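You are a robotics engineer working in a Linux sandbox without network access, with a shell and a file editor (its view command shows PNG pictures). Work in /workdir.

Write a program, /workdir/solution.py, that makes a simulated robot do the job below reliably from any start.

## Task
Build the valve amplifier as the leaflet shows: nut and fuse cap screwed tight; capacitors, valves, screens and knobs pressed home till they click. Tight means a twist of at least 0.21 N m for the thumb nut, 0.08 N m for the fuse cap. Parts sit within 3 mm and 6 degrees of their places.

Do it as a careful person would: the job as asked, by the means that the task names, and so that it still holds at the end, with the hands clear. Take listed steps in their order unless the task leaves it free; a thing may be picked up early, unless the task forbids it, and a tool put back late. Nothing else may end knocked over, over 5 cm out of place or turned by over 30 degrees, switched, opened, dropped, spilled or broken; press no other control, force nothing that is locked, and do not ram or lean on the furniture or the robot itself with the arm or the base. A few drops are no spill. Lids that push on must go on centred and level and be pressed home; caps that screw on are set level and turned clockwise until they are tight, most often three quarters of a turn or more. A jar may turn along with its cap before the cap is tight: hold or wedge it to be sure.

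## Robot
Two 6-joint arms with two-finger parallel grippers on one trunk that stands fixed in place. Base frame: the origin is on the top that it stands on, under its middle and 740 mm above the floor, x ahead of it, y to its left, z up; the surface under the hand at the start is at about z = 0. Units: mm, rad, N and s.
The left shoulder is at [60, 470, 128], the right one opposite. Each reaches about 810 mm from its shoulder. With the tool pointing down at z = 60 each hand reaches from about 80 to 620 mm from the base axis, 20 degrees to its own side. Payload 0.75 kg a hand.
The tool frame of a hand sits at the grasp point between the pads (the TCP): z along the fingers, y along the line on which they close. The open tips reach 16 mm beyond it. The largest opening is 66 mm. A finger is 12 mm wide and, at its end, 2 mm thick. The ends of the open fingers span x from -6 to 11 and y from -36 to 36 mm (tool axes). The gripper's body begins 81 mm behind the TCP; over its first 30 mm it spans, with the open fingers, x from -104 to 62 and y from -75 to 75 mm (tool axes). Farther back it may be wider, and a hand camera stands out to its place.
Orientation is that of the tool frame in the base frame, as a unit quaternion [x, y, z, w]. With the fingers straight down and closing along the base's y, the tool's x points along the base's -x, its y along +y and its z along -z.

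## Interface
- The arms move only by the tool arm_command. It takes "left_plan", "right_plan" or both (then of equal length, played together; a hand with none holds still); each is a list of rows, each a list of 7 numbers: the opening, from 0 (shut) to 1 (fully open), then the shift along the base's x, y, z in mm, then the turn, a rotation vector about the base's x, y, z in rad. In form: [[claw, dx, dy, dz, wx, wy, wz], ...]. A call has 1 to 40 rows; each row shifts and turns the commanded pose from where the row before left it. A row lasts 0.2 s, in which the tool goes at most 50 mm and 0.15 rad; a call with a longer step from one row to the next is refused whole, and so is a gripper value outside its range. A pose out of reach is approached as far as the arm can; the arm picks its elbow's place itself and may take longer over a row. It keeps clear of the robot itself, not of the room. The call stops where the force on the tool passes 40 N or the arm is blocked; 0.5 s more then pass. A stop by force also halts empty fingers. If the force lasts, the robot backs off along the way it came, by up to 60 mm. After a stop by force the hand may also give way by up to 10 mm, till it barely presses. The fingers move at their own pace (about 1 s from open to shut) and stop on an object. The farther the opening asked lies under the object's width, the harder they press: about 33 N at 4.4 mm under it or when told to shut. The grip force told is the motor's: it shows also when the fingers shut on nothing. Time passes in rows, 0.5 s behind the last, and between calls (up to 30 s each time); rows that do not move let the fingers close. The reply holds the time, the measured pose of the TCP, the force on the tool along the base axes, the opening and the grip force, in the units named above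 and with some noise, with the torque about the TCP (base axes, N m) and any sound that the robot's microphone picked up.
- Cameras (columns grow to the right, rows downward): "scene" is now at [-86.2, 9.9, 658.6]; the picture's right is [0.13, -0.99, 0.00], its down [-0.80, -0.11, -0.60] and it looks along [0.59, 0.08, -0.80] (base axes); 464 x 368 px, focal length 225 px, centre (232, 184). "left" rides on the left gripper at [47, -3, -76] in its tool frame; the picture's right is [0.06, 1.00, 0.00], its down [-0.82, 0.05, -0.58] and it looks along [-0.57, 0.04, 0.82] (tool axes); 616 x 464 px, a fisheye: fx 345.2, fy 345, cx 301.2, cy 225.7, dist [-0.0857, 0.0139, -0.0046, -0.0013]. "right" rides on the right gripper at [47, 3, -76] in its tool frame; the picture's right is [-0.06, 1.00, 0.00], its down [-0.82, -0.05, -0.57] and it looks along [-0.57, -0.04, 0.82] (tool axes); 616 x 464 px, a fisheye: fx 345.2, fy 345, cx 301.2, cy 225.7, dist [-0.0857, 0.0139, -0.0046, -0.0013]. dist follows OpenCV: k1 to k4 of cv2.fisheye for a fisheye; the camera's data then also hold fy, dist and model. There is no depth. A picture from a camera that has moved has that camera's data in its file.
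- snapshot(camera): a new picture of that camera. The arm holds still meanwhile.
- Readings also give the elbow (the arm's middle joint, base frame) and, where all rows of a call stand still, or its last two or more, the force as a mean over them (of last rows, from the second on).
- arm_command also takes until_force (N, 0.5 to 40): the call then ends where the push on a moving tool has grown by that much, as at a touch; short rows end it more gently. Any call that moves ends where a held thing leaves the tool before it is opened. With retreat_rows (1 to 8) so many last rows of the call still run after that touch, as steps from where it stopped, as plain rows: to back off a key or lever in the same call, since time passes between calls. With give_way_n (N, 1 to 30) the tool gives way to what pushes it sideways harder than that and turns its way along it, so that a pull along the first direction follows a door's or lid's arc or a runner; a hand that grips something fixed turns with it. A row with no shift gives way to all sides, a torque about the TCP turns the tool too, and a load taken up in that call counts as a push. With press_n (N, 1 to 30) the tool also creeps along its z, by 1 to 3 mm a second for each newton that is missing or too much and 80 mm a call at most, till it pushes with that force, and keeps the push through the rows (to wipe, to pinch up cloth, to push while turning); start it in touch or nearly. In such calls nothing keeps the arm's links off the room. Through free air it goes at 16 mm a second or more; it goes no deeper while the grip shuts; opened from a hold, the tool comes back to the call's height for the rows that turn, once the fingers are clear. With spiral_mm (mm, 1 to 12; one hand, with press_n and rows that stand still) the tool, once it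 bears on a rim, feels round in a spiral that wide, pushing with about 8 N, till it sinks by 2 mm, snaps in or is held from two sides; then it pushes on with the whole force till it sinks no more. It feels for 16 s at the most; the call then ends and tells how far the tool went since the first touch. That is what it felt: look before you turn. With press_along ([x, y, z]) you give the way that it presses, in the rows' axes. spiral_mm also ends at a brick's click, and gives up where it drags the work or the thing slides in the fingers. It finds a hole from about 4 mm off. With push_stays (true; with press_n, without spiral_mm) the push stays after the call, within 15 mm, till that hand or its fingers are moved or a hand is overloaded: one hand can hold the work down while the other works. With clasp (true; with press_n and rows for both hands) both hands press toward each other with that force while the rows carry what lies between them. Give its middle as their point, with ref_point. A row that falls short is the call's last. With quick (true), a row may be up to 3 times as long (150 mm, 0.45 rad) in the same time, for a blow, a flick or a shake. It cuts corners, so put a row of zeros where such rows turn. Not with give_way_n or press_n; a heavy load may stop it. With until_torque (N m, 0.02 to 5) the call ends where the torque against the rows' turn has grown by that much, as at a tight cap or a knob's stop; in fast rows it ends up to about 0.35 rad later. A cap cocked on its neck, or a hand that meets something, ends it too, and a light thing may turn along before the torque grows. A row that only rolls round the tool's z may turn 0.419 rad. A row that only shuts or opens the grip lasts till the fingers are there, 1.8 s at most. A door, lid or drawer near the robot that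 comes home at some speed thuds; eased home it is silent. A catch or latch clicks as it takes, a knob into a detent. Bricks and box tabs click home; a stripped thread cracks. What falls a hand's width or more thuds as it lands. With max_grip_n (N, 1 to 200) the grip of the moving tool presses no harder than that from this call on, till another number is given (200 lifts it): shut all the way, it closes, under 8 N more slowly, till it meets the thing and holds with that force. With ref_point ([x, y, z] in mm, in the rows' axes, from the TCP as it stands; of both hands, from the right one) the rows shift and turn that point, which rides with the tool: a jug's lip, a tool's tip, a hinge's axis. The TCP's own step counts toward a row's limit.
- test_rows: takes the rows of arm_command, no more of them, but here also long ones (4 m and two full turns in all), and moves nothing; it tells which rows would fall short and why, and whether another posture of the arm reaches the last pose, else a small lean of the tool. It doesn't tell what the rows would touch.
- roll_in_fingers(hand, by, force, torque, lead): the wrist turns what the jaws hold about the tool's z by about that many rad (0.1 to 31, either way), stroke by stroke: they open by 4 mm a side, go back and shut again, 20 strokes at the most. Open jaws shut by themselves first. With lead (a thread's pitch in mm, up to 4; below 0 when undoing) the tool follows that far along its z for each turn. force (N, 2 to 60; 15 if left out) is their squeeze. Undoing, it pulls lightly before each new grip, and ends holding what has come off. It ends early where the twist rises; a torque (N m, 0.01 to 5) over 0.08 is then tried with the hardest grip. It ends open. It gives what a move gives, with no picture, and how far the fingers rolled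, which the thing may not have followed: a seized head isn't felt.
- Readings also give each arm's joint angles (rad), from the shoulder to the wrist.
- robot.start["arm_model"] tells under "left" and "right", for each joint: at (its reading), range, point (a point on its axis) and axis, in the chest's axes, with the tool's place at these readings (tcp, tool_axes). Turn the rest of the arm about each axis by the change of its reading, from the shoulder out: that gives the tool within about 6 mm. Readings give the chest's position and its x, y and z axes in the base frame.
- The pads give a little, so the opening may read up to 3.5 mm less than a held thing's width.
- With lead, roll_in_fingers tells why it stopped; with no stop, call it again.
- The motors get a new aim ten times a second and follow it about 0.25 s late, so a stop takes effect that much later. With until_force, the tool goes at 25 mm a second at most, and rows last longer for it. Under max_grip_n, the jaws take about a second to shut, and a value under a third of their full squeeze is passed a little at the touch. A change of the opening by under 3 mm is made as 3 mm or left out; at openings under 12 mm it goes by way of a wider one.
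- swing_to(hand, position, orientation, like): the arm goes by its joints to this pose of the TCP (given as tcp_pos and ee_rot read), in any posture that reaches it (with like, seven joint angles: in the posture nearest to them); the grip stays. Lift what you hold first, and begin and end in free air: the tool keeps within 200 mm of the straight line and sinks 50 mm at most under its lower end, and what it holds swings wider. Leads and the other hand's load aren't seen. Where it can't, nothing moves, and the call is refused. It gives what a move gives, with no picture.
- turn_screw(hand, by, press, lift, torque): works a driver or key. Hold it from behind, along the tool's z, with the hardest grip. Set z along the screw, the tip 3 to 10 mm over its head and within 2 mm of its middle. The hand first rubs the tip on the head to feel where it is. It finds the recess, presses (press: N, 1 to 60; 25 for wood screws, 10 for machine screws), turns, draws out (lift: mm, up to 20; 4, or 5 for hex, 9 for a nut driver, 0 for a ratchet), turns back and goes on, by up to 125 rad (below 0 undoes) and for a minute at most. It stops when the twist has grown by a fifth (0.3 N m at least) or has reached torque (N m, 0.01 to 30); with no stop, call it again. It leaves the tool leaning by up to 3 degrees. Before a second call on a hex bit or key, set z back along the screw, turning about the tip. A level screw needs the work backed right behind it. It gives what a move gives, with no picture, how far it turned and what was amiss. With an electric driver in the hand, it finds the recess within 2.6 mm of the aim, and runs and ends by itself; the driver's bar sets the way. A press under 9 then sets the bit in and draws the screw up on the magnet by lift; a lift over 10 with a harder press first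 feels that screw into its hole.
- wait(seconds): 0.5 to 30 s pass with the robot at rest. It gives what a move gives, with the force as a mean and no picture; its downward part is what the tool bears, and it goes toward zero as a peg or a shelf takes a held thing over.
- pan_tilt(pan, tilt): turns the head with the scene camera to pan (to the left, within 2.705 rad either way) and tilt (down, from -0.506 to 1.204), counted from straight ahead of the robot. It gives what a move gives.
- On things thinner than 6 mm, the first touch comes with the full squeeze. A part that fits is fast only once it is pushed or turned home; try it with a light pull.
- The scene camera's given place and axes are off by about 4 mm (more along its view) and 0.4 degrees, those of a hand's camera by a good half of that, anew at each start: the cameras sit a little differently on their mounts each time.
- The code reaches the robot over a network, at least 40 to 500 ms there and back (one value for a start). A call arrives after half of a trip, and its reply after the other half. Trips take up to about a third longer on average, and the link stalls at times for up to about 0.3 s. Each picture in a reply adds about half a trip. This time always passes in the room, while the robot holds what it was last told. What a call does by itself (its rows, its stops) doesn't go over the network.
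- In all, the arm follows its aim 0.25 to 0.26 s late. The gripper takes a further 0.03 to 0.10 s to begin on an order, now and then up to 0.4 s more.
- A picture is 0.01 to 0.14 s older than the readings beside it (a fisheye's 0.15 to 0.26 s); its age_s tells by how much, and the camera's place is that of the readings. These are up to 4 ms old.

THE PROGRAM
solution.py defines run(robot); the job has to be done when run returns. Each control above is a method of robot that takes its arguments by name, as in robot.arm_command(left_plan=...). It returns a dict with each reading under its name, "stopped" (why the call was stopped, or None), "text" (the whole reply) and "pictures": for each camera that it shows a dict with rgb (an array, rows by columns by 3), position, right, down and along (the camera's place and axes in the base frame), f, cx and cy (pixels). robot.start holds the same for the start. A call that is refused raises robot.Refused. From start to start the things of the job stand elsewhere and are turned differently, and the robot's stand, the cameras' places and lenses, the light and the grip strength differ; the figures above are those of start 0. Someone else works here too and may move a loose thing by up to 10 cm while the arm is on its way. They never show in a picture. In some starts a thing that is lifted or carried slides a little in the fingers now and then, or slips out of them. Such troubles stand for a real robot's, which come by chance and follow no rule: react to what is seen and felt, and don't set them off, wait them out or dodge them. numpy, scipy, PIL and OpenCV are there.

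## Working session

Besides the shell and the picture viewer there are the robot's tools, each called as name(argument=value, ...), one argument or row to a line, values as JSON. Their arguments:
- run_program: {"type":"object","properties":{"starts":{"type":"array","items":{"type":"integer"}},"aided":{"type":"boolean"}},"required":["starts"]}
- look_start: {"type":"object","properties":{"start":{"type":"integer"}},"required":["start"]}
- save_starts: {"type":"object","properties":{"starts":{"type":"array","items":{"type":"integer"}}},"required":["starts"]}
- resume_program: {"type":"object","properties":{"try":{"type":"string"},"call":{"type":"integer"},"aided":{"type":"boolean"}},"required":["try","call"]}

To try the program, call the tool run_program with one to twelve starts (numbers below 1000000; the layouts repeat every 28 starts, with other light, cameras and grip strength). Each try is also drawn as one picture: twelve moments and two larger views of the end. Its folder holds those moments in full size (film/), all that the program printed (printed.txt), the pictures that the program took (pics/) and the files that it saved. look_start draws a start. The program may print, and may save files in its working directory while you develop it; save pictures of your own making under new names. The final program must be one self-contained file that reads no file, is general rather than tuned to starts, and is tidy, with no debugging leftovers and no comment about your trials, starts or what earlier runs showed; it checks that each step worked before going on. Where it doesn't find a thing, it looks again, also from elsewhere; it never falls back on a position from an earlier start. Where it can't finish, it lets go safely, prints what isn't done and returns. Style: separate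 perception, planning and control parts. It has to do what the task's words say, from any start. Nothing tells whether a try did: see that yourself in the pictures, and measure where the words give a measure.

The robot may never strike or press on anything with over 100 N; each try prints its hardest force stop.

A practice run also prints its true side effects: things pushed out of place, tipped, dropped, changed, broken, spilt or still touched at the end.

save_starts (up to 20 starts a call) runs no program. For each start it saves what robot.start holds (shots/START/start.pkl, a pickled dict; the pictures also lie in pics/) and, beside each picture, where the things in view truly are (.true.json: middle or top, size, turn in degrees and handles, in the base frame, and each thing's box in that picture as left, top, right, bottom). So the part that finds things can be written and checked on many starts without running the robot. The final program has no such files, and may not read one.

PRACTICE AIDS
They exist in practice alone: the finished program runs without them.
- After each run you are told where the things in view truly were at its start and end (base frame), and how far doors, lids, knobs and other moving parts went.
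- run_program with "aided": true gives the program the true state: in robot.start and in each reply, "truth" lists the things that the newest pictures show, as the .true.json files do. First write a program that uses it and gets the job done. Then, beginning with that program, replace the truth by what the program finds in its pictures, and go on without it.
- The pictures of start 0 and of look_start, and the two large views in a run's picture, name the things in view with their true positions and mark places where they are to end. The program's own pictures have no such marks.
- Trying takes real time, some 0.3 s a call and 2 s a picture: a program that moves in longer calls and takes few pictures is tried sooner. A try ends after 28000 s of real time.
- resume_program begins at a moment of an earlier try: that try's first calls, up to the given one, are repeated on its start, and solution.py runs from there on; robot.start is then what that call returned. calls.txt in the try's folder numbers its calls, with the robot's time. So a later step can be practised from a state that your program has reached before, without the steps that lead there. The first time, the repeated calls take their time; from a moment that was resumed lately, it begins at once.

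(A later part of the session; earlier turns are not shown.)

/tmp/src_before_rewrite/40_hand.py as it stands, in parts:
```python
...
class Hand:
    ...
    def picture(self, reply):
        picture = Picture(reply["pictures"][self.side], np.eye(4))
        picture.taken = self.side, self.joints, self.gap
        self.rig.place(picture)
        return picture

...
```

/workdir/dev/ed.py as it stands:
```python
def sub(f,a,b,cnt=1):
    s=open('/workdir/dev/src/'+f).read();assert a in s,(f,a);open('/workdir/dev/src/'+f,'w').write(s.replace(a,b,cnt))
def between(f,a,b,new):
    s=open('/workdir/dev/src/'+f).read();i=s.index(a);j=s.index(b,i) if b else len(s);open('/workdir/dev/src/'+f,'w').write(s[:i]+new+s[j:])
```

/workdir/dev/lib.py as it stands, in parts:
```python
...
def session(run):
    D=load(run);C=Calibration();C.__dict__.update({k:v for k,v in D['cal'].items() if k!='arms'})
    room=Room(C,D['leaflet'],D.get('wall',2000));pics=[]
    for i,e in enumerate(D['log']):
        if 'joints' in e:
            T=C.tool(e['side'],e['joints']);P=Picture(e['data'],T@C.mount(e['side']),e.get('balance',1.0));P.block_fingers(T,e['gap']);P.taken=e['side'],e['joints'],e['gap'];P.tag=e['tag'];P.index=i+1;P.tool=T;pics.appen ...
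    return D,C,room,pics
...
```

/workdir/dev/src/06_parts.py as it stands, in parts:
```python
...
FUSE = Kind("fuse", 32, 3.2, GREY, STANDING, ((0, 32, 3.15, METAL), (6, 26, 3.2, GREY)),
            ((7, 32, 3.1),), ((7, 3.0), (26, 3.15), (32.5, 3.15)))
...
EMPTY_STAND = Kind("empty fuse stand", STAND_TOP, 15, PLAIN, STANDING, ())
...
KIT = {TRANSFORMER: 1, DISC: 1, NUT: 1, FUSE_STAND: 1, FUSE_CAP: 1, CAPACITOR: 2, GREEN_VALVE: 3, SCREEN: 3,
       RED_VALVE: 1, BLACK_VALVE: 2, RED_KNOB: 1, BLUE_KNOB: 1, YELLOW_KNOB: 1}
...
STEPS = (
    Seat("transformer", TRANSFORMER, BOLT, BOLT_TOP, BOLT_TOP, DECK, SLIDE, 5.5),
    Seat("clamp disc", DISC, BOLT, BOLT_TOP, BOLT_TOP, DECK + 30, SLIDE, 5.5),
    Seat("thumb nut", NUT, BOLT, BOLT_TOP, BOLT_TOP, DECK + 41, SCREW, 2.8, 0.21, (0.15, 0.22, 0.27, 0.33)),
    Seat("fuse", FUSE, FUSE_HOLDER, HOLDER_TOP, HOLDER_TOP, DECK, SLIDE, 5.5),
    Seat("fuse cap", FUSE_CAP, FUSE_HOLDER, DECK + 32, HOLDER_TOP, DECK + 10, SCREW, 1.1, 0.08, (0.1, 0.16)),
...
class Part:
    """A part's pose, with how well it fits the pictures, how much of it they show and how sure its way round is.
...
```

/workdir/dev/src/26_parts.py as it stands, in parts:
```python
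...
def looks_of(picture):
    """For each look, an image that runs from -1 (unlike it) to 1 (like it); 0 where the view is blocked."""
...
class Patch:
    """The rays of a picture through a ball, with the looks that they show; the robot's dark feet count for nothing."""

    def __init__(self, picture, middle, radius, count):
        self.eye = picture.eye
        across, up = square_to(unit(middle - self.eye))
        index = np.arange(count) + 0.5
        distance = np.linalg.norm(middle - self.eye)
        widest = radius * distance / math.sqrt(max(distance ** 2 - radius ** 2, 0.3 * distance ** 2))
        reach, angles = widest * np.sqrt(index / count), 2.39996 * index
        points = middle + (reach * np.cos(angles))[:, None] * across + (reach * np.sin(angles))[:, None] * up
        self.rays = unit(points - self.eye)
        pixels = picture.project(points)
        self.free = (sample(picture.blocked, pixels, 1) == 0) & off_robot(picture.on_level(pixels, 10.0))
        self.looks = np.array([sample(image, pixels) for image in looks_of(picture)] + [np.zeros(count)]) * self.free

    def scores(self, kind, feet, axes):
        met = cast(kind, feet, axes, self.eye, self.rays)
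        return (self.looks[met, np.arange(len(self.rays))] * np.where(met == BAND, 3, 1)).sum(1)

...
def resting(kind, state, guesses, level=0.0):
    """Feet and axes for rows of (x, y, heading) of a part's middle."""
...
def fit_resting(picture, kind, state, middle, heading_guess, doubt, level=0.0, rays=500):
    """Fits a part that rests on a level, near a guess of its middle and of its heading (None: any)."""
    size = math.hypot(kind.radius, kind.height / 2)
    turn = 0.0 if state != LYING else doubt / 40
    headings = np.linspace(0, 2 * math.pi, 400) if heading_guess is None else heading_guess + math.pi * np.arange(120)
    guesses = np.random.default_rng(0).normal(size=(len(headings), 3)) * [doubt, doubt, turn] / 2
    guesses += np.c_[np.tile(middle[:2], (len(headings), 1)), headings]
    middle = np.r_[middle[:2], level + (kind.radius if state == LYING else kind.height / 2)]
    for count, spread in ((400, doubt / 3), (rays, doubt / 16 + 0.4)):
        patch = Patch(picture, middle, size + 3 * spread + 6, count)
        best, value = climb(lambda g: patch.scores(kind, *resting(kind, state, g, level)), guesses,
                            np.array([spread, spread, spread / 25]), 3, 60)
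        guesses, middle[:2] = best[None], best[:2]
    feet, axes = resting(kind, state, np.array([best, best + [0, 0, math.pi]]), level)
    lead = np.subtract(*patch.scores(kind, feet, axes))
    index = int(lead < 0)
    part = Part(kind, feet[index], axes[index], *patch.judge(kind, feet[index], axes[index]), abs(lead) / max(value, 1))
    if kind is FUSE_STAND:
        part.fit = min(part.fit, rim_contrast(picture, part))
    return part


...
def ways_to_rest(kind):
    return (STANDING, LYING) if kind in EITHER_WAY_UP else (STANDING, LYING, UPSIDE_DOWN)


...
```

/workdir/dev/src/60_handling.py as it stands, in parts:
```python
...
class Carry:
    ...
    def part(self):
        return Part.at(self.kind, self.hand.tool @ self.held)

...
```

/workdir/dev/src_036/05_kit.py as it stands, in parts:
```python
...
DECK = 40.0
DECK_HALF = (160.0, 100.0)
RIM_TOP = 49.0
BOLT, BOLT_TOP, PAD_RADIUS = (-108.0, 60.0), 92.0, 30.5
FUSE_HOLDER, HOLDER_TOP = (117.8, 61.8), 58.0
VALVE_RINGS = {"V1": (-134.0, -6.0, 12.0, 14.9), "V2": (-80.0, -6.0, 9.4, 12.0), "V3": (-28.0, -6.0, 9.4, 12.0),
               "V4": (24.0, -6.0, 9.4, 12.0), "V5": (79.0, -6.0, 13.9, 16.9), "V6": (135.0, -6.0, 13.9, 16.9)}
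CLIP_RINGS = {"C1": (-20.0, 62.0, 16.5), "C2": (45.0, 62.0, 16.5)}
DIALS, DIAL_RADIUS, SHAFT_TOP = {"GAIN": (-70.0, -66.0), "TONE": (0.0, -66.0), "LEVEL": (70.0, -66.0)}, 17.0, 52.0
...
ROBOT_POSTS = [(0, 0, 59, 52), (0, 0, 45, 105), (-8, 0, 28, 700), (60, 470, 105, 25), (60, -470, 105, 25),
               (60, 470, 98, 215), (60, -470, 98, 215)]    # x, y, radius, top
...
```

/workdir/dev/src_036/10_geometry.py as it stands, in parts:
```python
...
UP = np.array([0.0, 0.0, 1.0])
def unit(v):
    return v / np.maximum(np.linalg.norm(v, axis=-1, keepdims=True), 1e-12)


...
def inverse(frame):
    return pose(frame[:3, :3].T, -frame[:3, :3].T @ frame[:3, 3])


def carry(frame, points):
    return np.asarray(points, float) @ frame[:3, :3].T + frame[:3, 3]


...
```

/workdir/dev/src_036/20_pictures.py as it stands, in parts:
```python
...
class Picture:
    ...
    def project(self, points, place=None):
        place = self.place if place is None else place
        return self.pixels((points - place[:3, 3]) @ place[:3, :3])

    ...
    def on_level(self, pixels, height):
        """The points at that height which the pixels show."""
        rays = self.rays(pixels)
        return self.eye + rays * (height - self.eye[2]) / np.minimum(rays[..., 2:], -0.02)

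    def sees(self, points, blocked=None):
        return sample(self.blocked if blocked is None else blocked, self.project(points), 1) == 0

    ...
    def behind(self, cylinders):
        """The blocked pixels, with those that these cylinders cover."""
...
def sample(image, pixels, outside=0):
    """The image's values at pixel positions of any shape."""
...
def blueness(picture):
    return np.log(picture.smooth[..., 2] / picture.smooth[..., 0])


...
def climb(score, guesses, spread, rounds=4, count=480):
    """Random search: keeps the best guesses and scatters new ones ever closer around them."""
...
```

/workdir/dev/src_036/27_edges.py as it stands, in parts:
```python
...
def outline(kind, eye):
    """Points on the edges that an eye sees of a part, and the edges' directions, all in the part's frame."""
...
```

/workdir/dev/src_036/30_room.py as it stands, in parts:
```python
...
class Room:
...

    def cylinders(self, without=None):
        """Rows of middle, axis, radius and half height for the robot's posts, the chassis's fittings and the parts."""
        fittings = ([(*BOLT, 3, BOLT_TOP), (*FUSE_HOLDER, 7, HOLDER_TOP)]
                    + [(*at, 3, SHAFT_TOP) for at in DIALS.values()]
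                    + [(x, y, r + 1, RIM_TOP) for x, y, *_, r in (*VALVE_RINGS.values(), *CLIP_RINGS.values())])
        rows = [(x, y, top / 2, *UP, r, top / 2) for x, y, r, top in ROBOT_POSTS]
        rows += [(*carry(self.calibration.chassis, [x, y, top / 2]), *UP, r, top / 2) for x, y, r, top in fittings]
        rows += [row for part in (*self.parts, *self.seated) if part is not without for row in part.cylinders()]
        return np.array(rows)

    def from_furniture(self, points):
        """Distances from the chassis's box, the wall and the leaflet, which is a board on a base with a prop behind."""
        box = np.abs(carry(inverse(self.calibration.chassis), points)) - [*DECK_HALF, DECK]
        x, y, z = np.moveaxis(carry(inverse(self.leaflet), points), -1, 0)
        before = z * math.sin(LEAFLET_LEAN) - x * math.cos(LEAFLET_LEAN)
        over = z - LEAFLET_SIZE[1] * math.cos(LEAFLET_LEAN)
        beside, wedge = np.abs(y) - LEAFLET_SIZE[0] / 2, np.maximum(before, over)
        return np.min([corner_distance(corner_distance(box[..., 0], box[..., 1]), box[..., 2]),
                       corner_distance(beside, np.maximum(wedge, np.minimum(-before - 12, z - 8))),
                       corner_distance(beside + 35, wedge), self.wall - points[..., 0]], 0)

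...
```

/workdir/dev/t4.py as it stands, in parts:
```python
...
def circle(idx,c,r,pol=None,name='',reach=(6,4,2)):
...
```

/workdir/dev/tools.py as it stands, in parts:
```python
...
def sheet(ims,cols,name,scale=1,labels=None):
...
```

```bash
cd /workdir/dev; cat > t132.py <<'EOF'
from lib import *
import glob
RUNS37=[d.split('/')[-1] for d in sorted(glob.glob('/workdir/runs/037_start*'))]
if __name__=='__main__':
  ims=[];labels=[]
  for run in RUNS37[:4]:
    D,C,room,pics=session(run)
    dk=[P for P in pics if P.tag=='deck']
    for P in dk[-4::2][:2]+[P for P in pics if P.tag.startswith('close')][-1:]:
        ims.append(P.rgb);labels.append(run[-3:]+' %d %s'%(P.index,P.tag))
  sheet(ims,3,'deck1',labels=labels)
EOF
OMP_NUM_THREADS=1 python3 t132.py; cat tools.py | head -30; sed -n 1,45p src/22_chassis.py
```

```text
import numpy as np, pickle, cv2
from scipy.spatial.transform import Rotation as Rot
import glob
class Lazy(dict):
    def __missing__(self,k):
        if k=='rgb': return cv2.imread(self['file'])[...,::-1].copy()
        raise KeyError(k)
def load(run):
    D=pickle.load(open(f'/workdir/runs/{run}/log.pkl','rb'))
    fs=sorted(glob.glob(f'/workdir/runs/{run}/pics/*.png'),key=lambda f:int(f.split('/')[-1].split('_')[0]))[3:]
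    for e,f in zip([e for e in D['log'] if e['kind']=='snapshot' and 'data' in e],fs):
        if 'rgb' not in e['data']: e['data']=Lazy(e['data'],file=f)
    return D
def snaps(D,h=None):
    return [(e['h'],e['o']['pictures'][e['h']],e['last']) for e in D['log'] if e['kind']=='snap' and (e['h']==h if h else e['h']!='scene')]
def campose(p):
    R=np.array([p['right'],p['down'],p['along']]).T
    u,_,vt=np.linalg.svd(R); return u@vt,np.array(p['position'])
def proj(p,X,R=None,t=None):
    if R is None: R,t=campose(p)
    Y=(X-t)@R
    if 'dist' not in p: return np.stack([p['f']*Y[...,0]/Y[...,2]+p['cx'],p['f']*Y[...,1]/Y[...,2]+p['cy']],-1)
    r=np.hypot(Y[...,0],Y[...,1])+1e-9; th=np.arctan2(r,Y[...,2]); k=p['dist']; t2=th*th
    d=th*(1+t2*(k[0]+t2*(k[1]+t2*(k[2]+t2*k[3]))))/r
    return np.stack([p['f']*Y[...,0]*d+p['cx'],p['fy']*Y[...,1]*d+p['cy']],-1)
def sheet(ims,cols,name,scale=1,labels=None):
    ims=[cv2.resize(i,None,fx=scale,fy=scale,interpolation=cv2.INTER_CUBIC if scale>1 else cv2.INTER_AREA) if scale!=1 else i for i in ims]
    h=max(i.shape[0] for i in ims);w=max(i.shape[1] for i in ims);rows=-(-len(ims)//cols)
    W=np.zeros((rows*h,cols*w,3),np.uint8)
    for k,i in enumerate(ims):


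# =====================================================================================================
# Perception: the chassis, which is also the target that the arms are calibrated on
# =====================================================================================================

class ChassisMarks:
    """The chassis's outline, pad, rings and dial dots as short edge pieces, in the chassis frame."""

    BORDER, RING_EDGE, THIN_RING, DOT = range(4)

    def __init__(self):
        rows = []
        hx, hy = DECK_HALF[0] - 0.6, DECK_HALF[1] - 0.6
        for s in (-1, 1):
            rows += [([x, s * hy, DECK], [0, s, 0], self.BORDER, "edge") for x in np.arange(-156, 157, 6.0)]
            rows += [([s * hx, y, DECK], [s, 0, 0], self.BORDER, "edge") for y in np.arange(-96, 97, 6.0)]
        for n in (heading(a) for a in np.arange(24) * math.pi / 12):
            rows.append((np.r_[BOLT, DECK] + PAD_RADIUS * n, -n, self.BORDER, "BOLT"))
            for name, (x, y, inner, outer) in VALVE_RINGS.items():
                rows.append((np.array([x, y, RIM_TOP]) + inner * n, n, self.RING_EDGE, name))
                rows.append((np.array([x, y, RIM_TOP]) + outer * n, -n, self.RING_EDGE, name))
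            for name, (x, y, radius) in CLIP_RINGS.items():
                rows.append((np.array([x, y, RIM_TOP]) + radius * n, n, self.THIN_RING, name))
        for x, y in DIALS.values():
            for angle in np.radians(np.linspace(-45, 225, 11)):
                place = np.array([x, y, DECK]) + DIAL_RADIUS * heading(angle)
                rows += [(place, n, self.DOT, "dial") for n in ([1, 0, 0], [0, 1, 0])]
        self.points, self.normals = (np.array([row[i] for row in rows], float) for i in (0, 1))
        self.kinds, self.owners = (np.array([row[i] for row in rows]) for i in (2, 3))


MARKS = ChassisMarks()


def chassis_likeness(picture, blur):
    """A function that scores many camera poses (chassis frame) by how well the chassis would fit the picture."""
    free = 1 - picture.blocked.astype(np.float32)
    blue = cv2.GaussianBlur(np.clip(blueness(picture) * 5, -1, 1) * free, (0, 0), blur)
    light = np.log(picture.smooth.mean(-1))
    size = 2 * int(5 * blur) + 3
    spots = np.clip(light - cv2.medianBlur(np.uint8(light * 40), size) / 40, 0, 0.6).astype(np.float32)
    spots *= free * (cv2.blur(blue, (size, size)) > 0.2)
    spots = cv2.GaussianBlur(spots, (0, 0), blur) - cv2.GaussianBlur(spots, (0, 0), 4 * blur)
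    edge, rings = np.flatnonzero(MARKS.owners == "edge")[::3], np.flatnonzero(np.isin(MARKS.kinds, (1, 2)))[::5]
```

View /workdir/v/deck1.png

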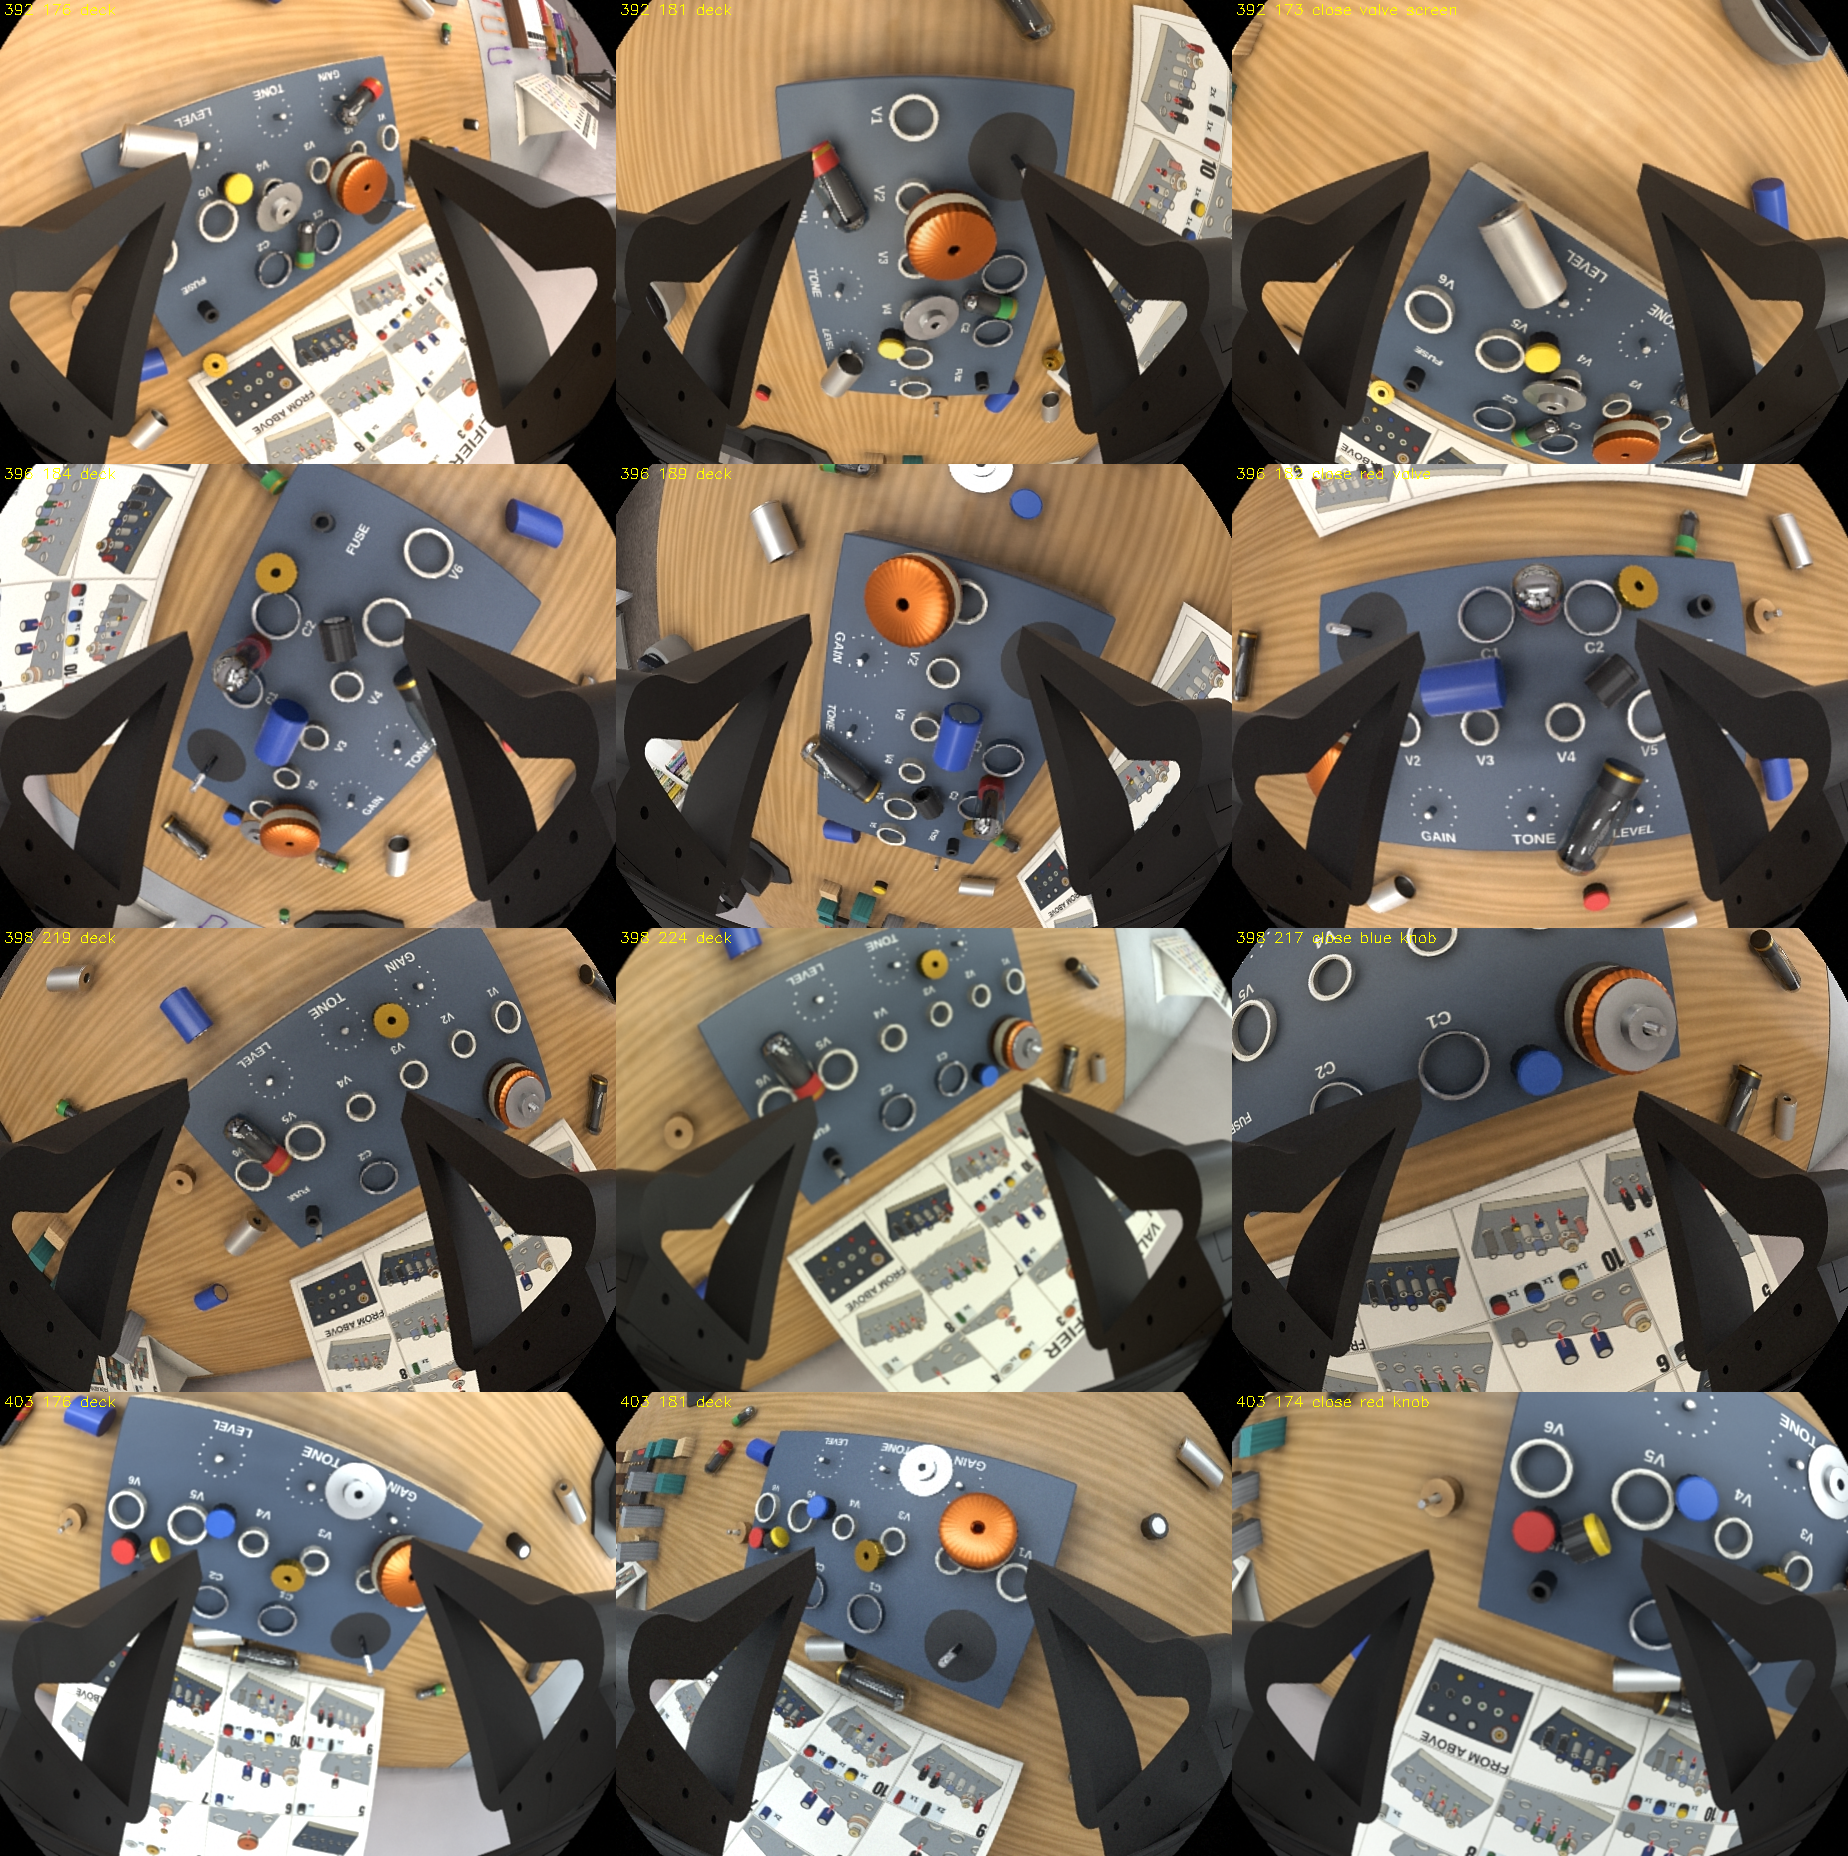

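```bash
cd /workdir/dev; cat > t133.py <<'EOF'
from t132 import *
def oddness(picture,room):
    rows,cols=picture.blocked.shape
    grid=np.stack(np.meshgrid(np.arange(cols),np.arange(rows)),-1)
    local=carry(inverse(room.calibration.chassis),picture.on_level(grid,DECK))
    deck=(np.abs(local[...,:2])<np.array(DECK_HALF)-2).all(-1)&(picture.blocked==0)
    r,g,b=np.moveaxis(np.log(picture.smooth),-1,0);v=np.dstack([r-b,g-(r+b)/2,g])
    usual=np.median(v[deck],0);d=v-usual
    return d,deck
if __name__=='__main__':
  ims=[]
  for run in RUNS37[:4]:
    D,C,room,pics=session(run)
    P=[P for P in pics if P.tag=='deck'][-2];d,deck=oddness(P,room)
    print(np.percentile(d[deck],[5,10,25,75,90,95],axis=0).T)
    ims+=[P.rgb[40:420,100:520]]+[np.uint8(np.clip(128+d[...,k]*s,0,255)*deck)[40:420,100:520,None].repeat(3,2) for k,s in enumerate((300,600,150))]
  sheet(ims,4,'deck2')
EOF
OMP_NUM_THREADS=1 python3 t133.py; grep -n "seat=\|Part.at\|\.seat = " src/60_handling.py
```

```text
[[-0.11 -0.1  -0.05  0.16  0.45  1.51]
 [-0.01 -0.01 -0.    0.01  0.02  0.09]
 [-0.68 -0.52 -0.25  0.17  0.25  0.43]]
[[-0.1  -0.08 -0.04  0.18  1.18  1.6 ]
 [-0.06 -0.01 -0.    0.01  0.06  0.11]
 [-0.66 -0.43 -0.17  0.15  0.27  0.43]]
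[[-0.08 -0.07 -0.05  0.07  0.25  0.42]
 [-0.01 -0.01 -0.    0.    0.02  0.03]
 [-0.4  -0.27 -0.08  0.16  0.26  0.42]]
[[-0.1  -0.08 -0.05  0.17  0.85  1.39]
 [-0.02 -0.01 -0.01  0.01  0.03  0.11]
 [-0.5  -0.38 -0.16  0.13  0.39  0.61]]
19:        return Part.at(self.kind, self.hand.tool @ self.held)
260:            self.room.parts.append(Part(self.kind, frame[:3, 3], frame[:3, 2], seat=self.seat))
334:        chassis = self.scout.chassis_seen(picture, Part.at(self.kind, frame), 16)
```

View /workdir/v/deck2.png

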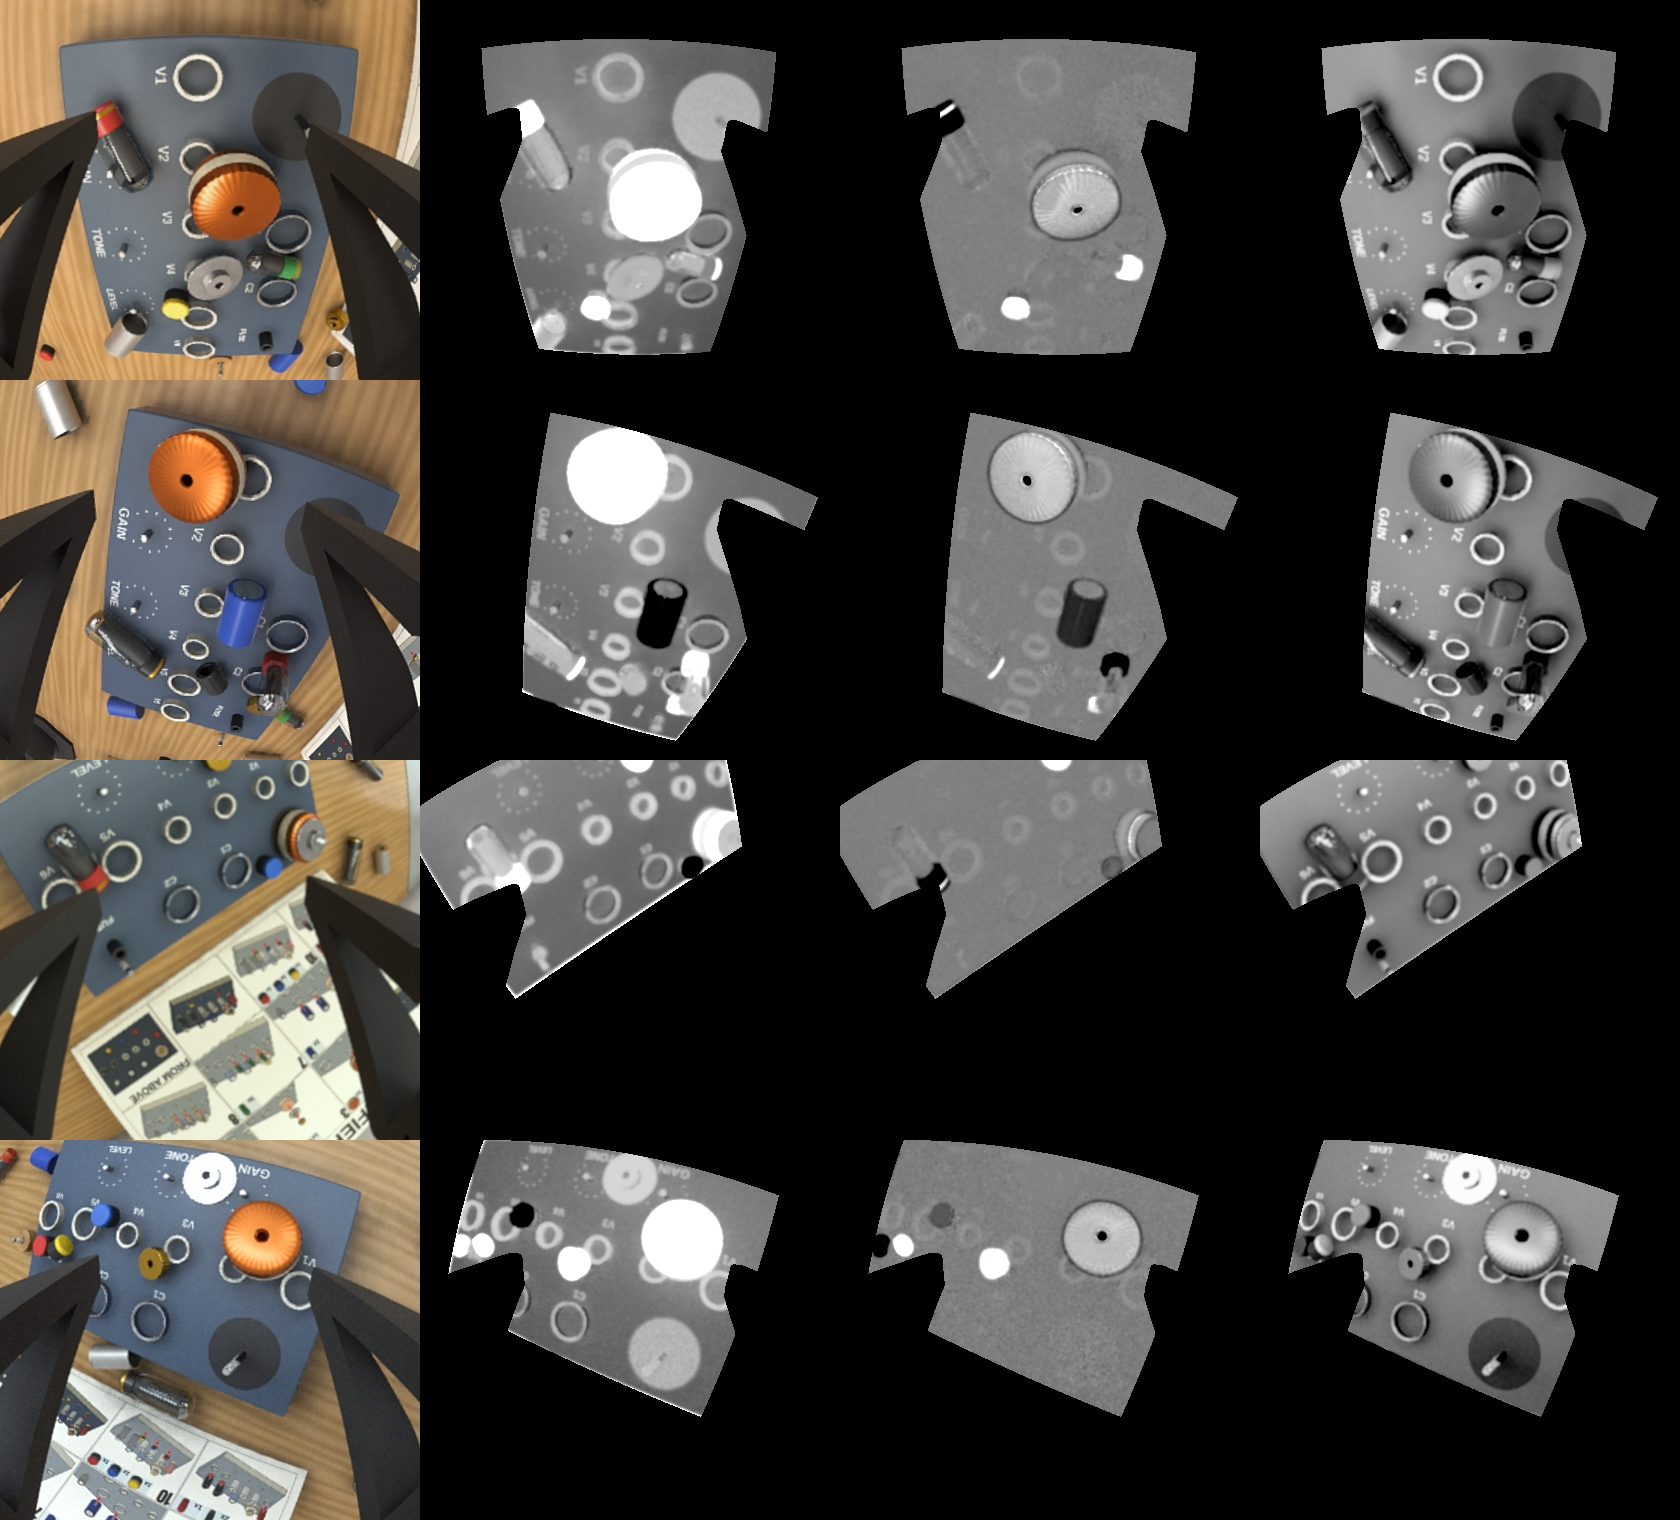

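```bash
cd /workdir/dev; cat > src/28_deck.py <<'EOF'


# =====================================================================================================
# Perception: a part that has fallen onto the chassis
# =====================================================================================================

DECK_SPOTS = np.stack(np.meshgrid(np.arange(-155, 156, 5), np.arange(-95, 96, 5), [DECK + 10]), -1).reshape(-1, 3)


@lru_cache(maxsize=1)
def deck_looks(picture, room):
    """The looks of a picture in which all that lacks the deck's blue, and is no known thing, counts towards a part."""
    chassis = room.calibration.chassis
    pixels = np.moveaxis(np.indices(picture.blocked.shape)[::-1], 0, -1)
    deck = (np.abs(carry(inverse(chassis), picture.on_level(pixels, DECK))[..., :2]) + 2 < DECK_HALF).all(-1)
    unknown = picture.behind([row for part in (*room.parts, *room.seated) if not part.astray
                              for row in part.cylinders()]) == 0
    bare = picture.behind([*room.fittings(), (*carry(chassis, [*BOLT, DECK]), *UP, PAD_RADIUS, 0)]) == 0
    blue, looks = blueness(picture), looks_of(picture)
    usual = np.percentile(blue[deck & bare & unknown], 60) if (deck & bare & unknown).any() else 0.0
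    odd = np.clip((np.abs(blue - usual) - 0.2) * 10, -1, 1) * (picture.blocked == 0)
    vivid = np.isin(np.arange(len(looks)), (BLUE, GREEN, RED, ORANGE, YELLOW))[:, None, None]
    on_deck = np.where(odd < 0, odd, odd * unknown * np.where(bare, (1 + looks) / 2, vivid * np.maximum(looks, 0)))
    on_deck[MIRROR:] = np.maximum(on_deck[MIRROR:], -0.3)
    return np.where(deck, on_deck, np.minimum(looks, 0.3 * unknown)).astype(np.float32)


def fallen(kind, guesses):
    """Feet and axes for rows of a part's middle (x, y), its height over the deck and its axis."""
    axes = unit(guesses[:, 3:])
    heights = DECK + guesses[:, 2] + kind.radius * np.hypot(*axes[:, :2].T) + kind.height / 2 * np.abs(axes[:, 2])
    return np.c_[guesses[:, :2], heights] - axes * kind.height / 2, axes


def fit_fallen(pictures, room, kind, near, doubt):
    """The pose, at any tilt, of a part on the deck that best fits all of these pictures."""
    radius, random = math.hypot(kind.radius, kind.height / 2) + doubt, np.random.default_rng(0)
    patches = [Patch(p, near, radius, 1000, deck_looks(p, room)) for p in pictures if p.sees(near[None])[0]]
    size = 1000 * max(2 * kind.height / kind.radius / math.pi, 1) * (kind.radius / radius) ** 2 * (len(patches) + 0.2)

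    def score(guesses):
        feet, axes = fallen(kind, guesses)
        slant = np.minimum(np.abs(axes[:, 2]), np.hypot(*axes[:, :2].T))
        return sum(p.scores(kind, feet, axes) for p in patches) / size - 0.008 * np.abs(guesses[:, 2]) - 0.03 * slant

    fits = []
    for state in ways_to_rest(kind):
        guesses = np.c_[near[:2] + random.normal(size=(400, 2)) * doubt / 2, random.uniform(0, 2 * math.pi, 400)]
        guesses = np.c_[guesses[:, :2], np.zeros(400), resting(kind, state, guesses)[1]]
        for spread in (1.0, 0.4):
            best, value = climb(score, guesses, spread * np.array([5, 5, 3, 0.2, 0.2, 0.2]), 3, 200)
            guesses = best[None]
        fits.append(Part(kind, *(rows[0] for rows in fallen(kind, guesses)), value, 1.0, 1.0))
    return max(fits, key=lambda part: part.fit)


def find_fallen(pictures, room, kind):
    """A list of the part of this kind that the pictures show on the deck, if there is one."""
    spots, looks = carry(room.calibration.chassis, DECK_SPOTS), [look for *_, look in kind.pieces]
    pictures = [picture for picture in pictures if picture.sees(spots).mean() > 0.05]
    hints, finds = np.zeros(len(spots)), []
    for picture in pictures:
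        image = np.maximum(deck_looks(picture, room)[looks].max(0), 0)
        hints += sample(cv2.GaussianBlur(image, (0, 0), 5), picture.project(spots))
    while len(finds) < 4 and hints.max() > 0.15:
        near = spots[hints.argmax()]
        hints[np.linalg.norm(spots - near, axis=1) < 30] = 0
        finds.append(fit_fallen(pictures, room, kind, near, 12 + kind.height / 4))
    return sorted((find for find in finds if find.fit > 0.12), key=lambda find: -find.fit)[:1]
EOF
cat > e_tmp.py <<'EOF'
from ed import *
sub('26_parts.py','def __init__(self, picture, middle, radius, count):','def __init__(self, picture, middle, radius, count, looks):')
sub('26_parts.py','for image in looks_of(picture)] +','for image in looks] +')
sub('26_parts.py','patch = Patch(picture, middle, size + 3 * spread + 6, count)','patch = Patch(picture, middle, size + 3 * spread + 6, count, looks_of(picture))')
between('30_room.py','    def cylinders(self, without=None):','    def from_furniture','''    def fittings(self):
        """Rows of middle, axis, radius and half height for what stands out of the deck."""
        posts = ([(*BOLT, 3, BOLT_TOP), (*FUSE_HOLDER, 7, HOLDER_TOP)] + [(*at, 3, SHAFT_TOP) for at in DIALS.values()]
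                 + [(x, y, r + 1, RIM_TOP) for x, y, *_, r in (*VALVE_RINGS.values(), *CLIP_RINGS.values())])
        return [(*carry(self.calibration.chassis, [x, y, (top + DECK) / 2]), *UP, r, (top - DECK) / 2)
                for x, y, r, top in posts]

    def cylinders(self, without=None):
        """Such rows for the robot's posts, the chassis's fittings and the parts."""
        rows = [(x, y, top / 2, *UP, r, top / 2) for x, y, r, top in ROBOT_POSTS] + self.fittings()
        rows += [row for part in (*self.parts, *self.seated) if part is not without for row in part.cylinders()]
        return np.array(rows)

''')
EOF
python3 e_tmp.py; grep -n "Patch(" src/*.py
cat > t134.py <<'EOF'
from t132 import *
import re
KINDS={k.name:k for k in (*KIT,FUSE,EMPTY_STAND)}
TRUE=dict(NAMES,fuse=FUSE)
def draw(P,part,half=45):
    im=cv2.resize(P.rgb,None,fx=2,fy=2,interpolation=cv2.INTER_CUBIC)
    pts,_=outline(part.kind,carry(inverse(part.frame),P.eye))
    for x,y in P.project(carry(part.frame,pts))*2+.5: cv2.circle(im,(int(x),int(y)),1,(0,255,0),-1)
    x,y=P.project(part.foot)*2+.5;cv2.circle(im,(int(x),int(y)),3,(255,0,255),-1)
    c=P.project(part.middle)*2;s=int(2*half*P.focal[0]/np.linalg.norm(P.eye-part.middle))
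    return cv2.resize(cv2.getRectSubPix(im,(2*s,2*s),tuple(map(float,c))),(200,200),interpolation=cv2.INTER_AREA)
def cases(run):
    D,C,room,pics=session(run);names=[]
    for P in pics:
        if P.tag.startswith('close') and P.tag not in names: names.append(P.tag)
    for tag in names:
        ps=[P for P in pics if P.tag==tag];kind=KINDS[tag[6:]];e=D['log'][ps[-1].index-1]
        blobs=[(n,f) for x in D['log'][ps[-1].index:] if 'parts' in x for n,f,a in x['parts'] if n=='blob']
        before=sum(n=='blob' for n,f,a in e['parts']);later=[x for x in D['log'][ps[-1].index:] if 'parts' in x][0]
        f=[f for n,f,a in later['parts'] if n=='blob'][before];c=f+UP*math.hypot(kind.radius,kind.height/2)*.8
        ts=[t for t in e.get('truth',[]) if TRUE.get(t[0]) is kind and np.linalg.norm(np.array(t[1])-c)<5]
        room.parts=[Part(KINDS[n],f,a) for n,f,a in e['parts'] if n!='blob'];room.filled=[s for s in STEPS if s.name in e['filled']]
        decks=[P for P in pics if P.tag=='deck' and P.index>ps[-1].index][:4]
        yield room,kind,ps[-2:],decks,c,(ts[0] if ts else None)
if __name__=='__main__':
  k=int(sys.argv[1]);ims=[];labels=[]
  for run in RUNS37[k::2]:
    for room,kind,ps,decks,c,t in cases(run):
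        if c[2]<35: continue
        t0=time.time();deck_looks.cache_clear();part=fit_fallen(ps,room,kind,c+[4,-3,0],12 if t else 25)
        tilt=math.degrees(math.acos(part.axis[2]))
        print(run[-3:],kind.name,'fit %.2f'%part.fit,'err',part.middle-c if t else '-','tilt %.0f'%tilt,t and t[2],'level %.1f'%part.level,'%.0fs'%(time.time()-t0),flush=True)
        ims+=[draw(P,part) for P in ps];labels+=[run[-3:]+' '+kind.name[-12:]]*len(ps)
  sheet(ims,8,'deck3_%d'%k,labels=labels)
EOF
(OMP_NUM_THREADS=1 python3 t134.py 0 > o0.txt 2>&1 & OMP_NUM_THREADS=1 python3 t134.py 1 > o1.txt 2>&1; wait); cat o0.txt o1.txt
```

```text
src/26_parts.py:141:        patch = Patch(picture, middle, size + 3 * spread + 6, count, looks_of(picture))
src/28_deck.py:38:    patches = [Patch(p, near, radius, 1000, deck_looks(p, room)) for p in pictures if p.sees(near[None])[0]]
392 ring transformer fit 0.74 err [-1.74 -1.18 -2.16] tilt 6 11 level 40.0 5s
392 clamp disc fit 0.22 err [-1.83 -1.26  2.04] tilt 24 20 level 40.2 4s
392 yellow knob fit 0.86 err - tilt 10 None level 39.7 3s
392 red valve fit 0.20 err [-1.52 -0.81  0.71] tilt 91 90 level 40.0 3s
392 green valve fit -0.22 err [-8.11  3.34 12.55] tilt 3 88 level 39.1 2s
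392 valve screen fit 0.37 err [-1.52 -1.34  1.39] tilt 94 90 level 40.0 3s
398 thumb nut fit 0.70 err [-6.78  0.66  2.47] tilt 11 0 level 39.9 2s
398 red valve fit 0.17 err [-4.85 -0.33 -0.09] tilt 91 90 level 39.6 3s
398 fuse fit 0.03 err [-8.56 -1.99  0.43] tilt 21 0 level 40.3 2s
398 blue knob fit 0.88 err - tilt 6 None level 42.2 2s
414 thumb nut fit 0.74 err [ 2.9  -0.47  1.75] tilt 7 0 level 40.0 1s
414 fuse cap fit 0.02 err - tilt 7 None level 39.0 2s
414 green valve fit -0.19 err [1.44 6.95 9.39] tilt 6 106 level 38.5 3s
414 capacitor fit 0.82 err [ 2.46 -0.47 -0.36] tilt 92 92 level 40.0 3s
414 red valve fit 0.20 err [ 1.19 -1.33  1.47] tilt 93 90 level 40.0 3s
421 thumb nut fit 0.76 err [-1.63 -1.46  1.49] tilt 5 0 level 40.2 2s
421 blue knob fit 0.83 err - tilt 12 None level 39.2 2s
421 black valve fit 0.35 err [-1.84 -1.22  0.6 ] tilt 88 90 level 39.7 3s
421 valve screen fit 0.39 err [-0.44 -1.04  0.79] tilt 93 90 level 39.9 3s
421 yellow knob fit 0.55 err - tilt 87 None level 39.9 2s
396 ring transformer fit 0.84 err [ 2.99 -4.81 -2.23] tilt 8 12 level 40.0 5s
396 thumb nut fit 0.74 err [ 4.2  -4.3   0.26] tilt 10 15 level 40.0 3s
396 black valve fit 0.20 err [ 1.13 -3.55  1.22] tilt 88 90 level 40.2 3s
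396 capacitor fit 0.88 err [ 2.58 -3.97  0.15] tilt 91 90 level 39.9 3s
396 fuse cap fit 0.20 err - tilt 78 None level 40.1 2s
396 red valve fit 0.10 err [ 3.59 -4.11 -0.12] tilt 1 0 level 39.7 3s
403 ring transformer fit 0.83 err [-1.46 -0.56  0.03] tilt 10 169 level 40.1 2s
403 clamp disc fit 0.67 err [-1.46 -0.48 -0.02] tilt 1 0 level 40.0 2s
403 thumb nut fit 0.68 err [-2.14 -1.44  1.12] tilt 14 16 level 40.0 2s
403 yellow knob fit 0.10 err - tilt 20 None level 40.1 2s
403 blue knob fit 0.78 err - tilt 25 None level 40.0 2s
403 red knob fit 0.90 err - tilt 15 None level 40.1 3s
418 thumb nut fit 0.68 err [-1.79 -1.45 -0.38] tilt 7 15 level 40.0 2s
418 yellow knob fit 0.34 err - tilt 178 None level 39.7 2s
418 red knob fit 0.91 err - tilt 14 None level 39.8 2s
418 fuse fit -0.03 err [ 2.41 -4.26  4.76] tilt 6 71 level 39.5 2s
```

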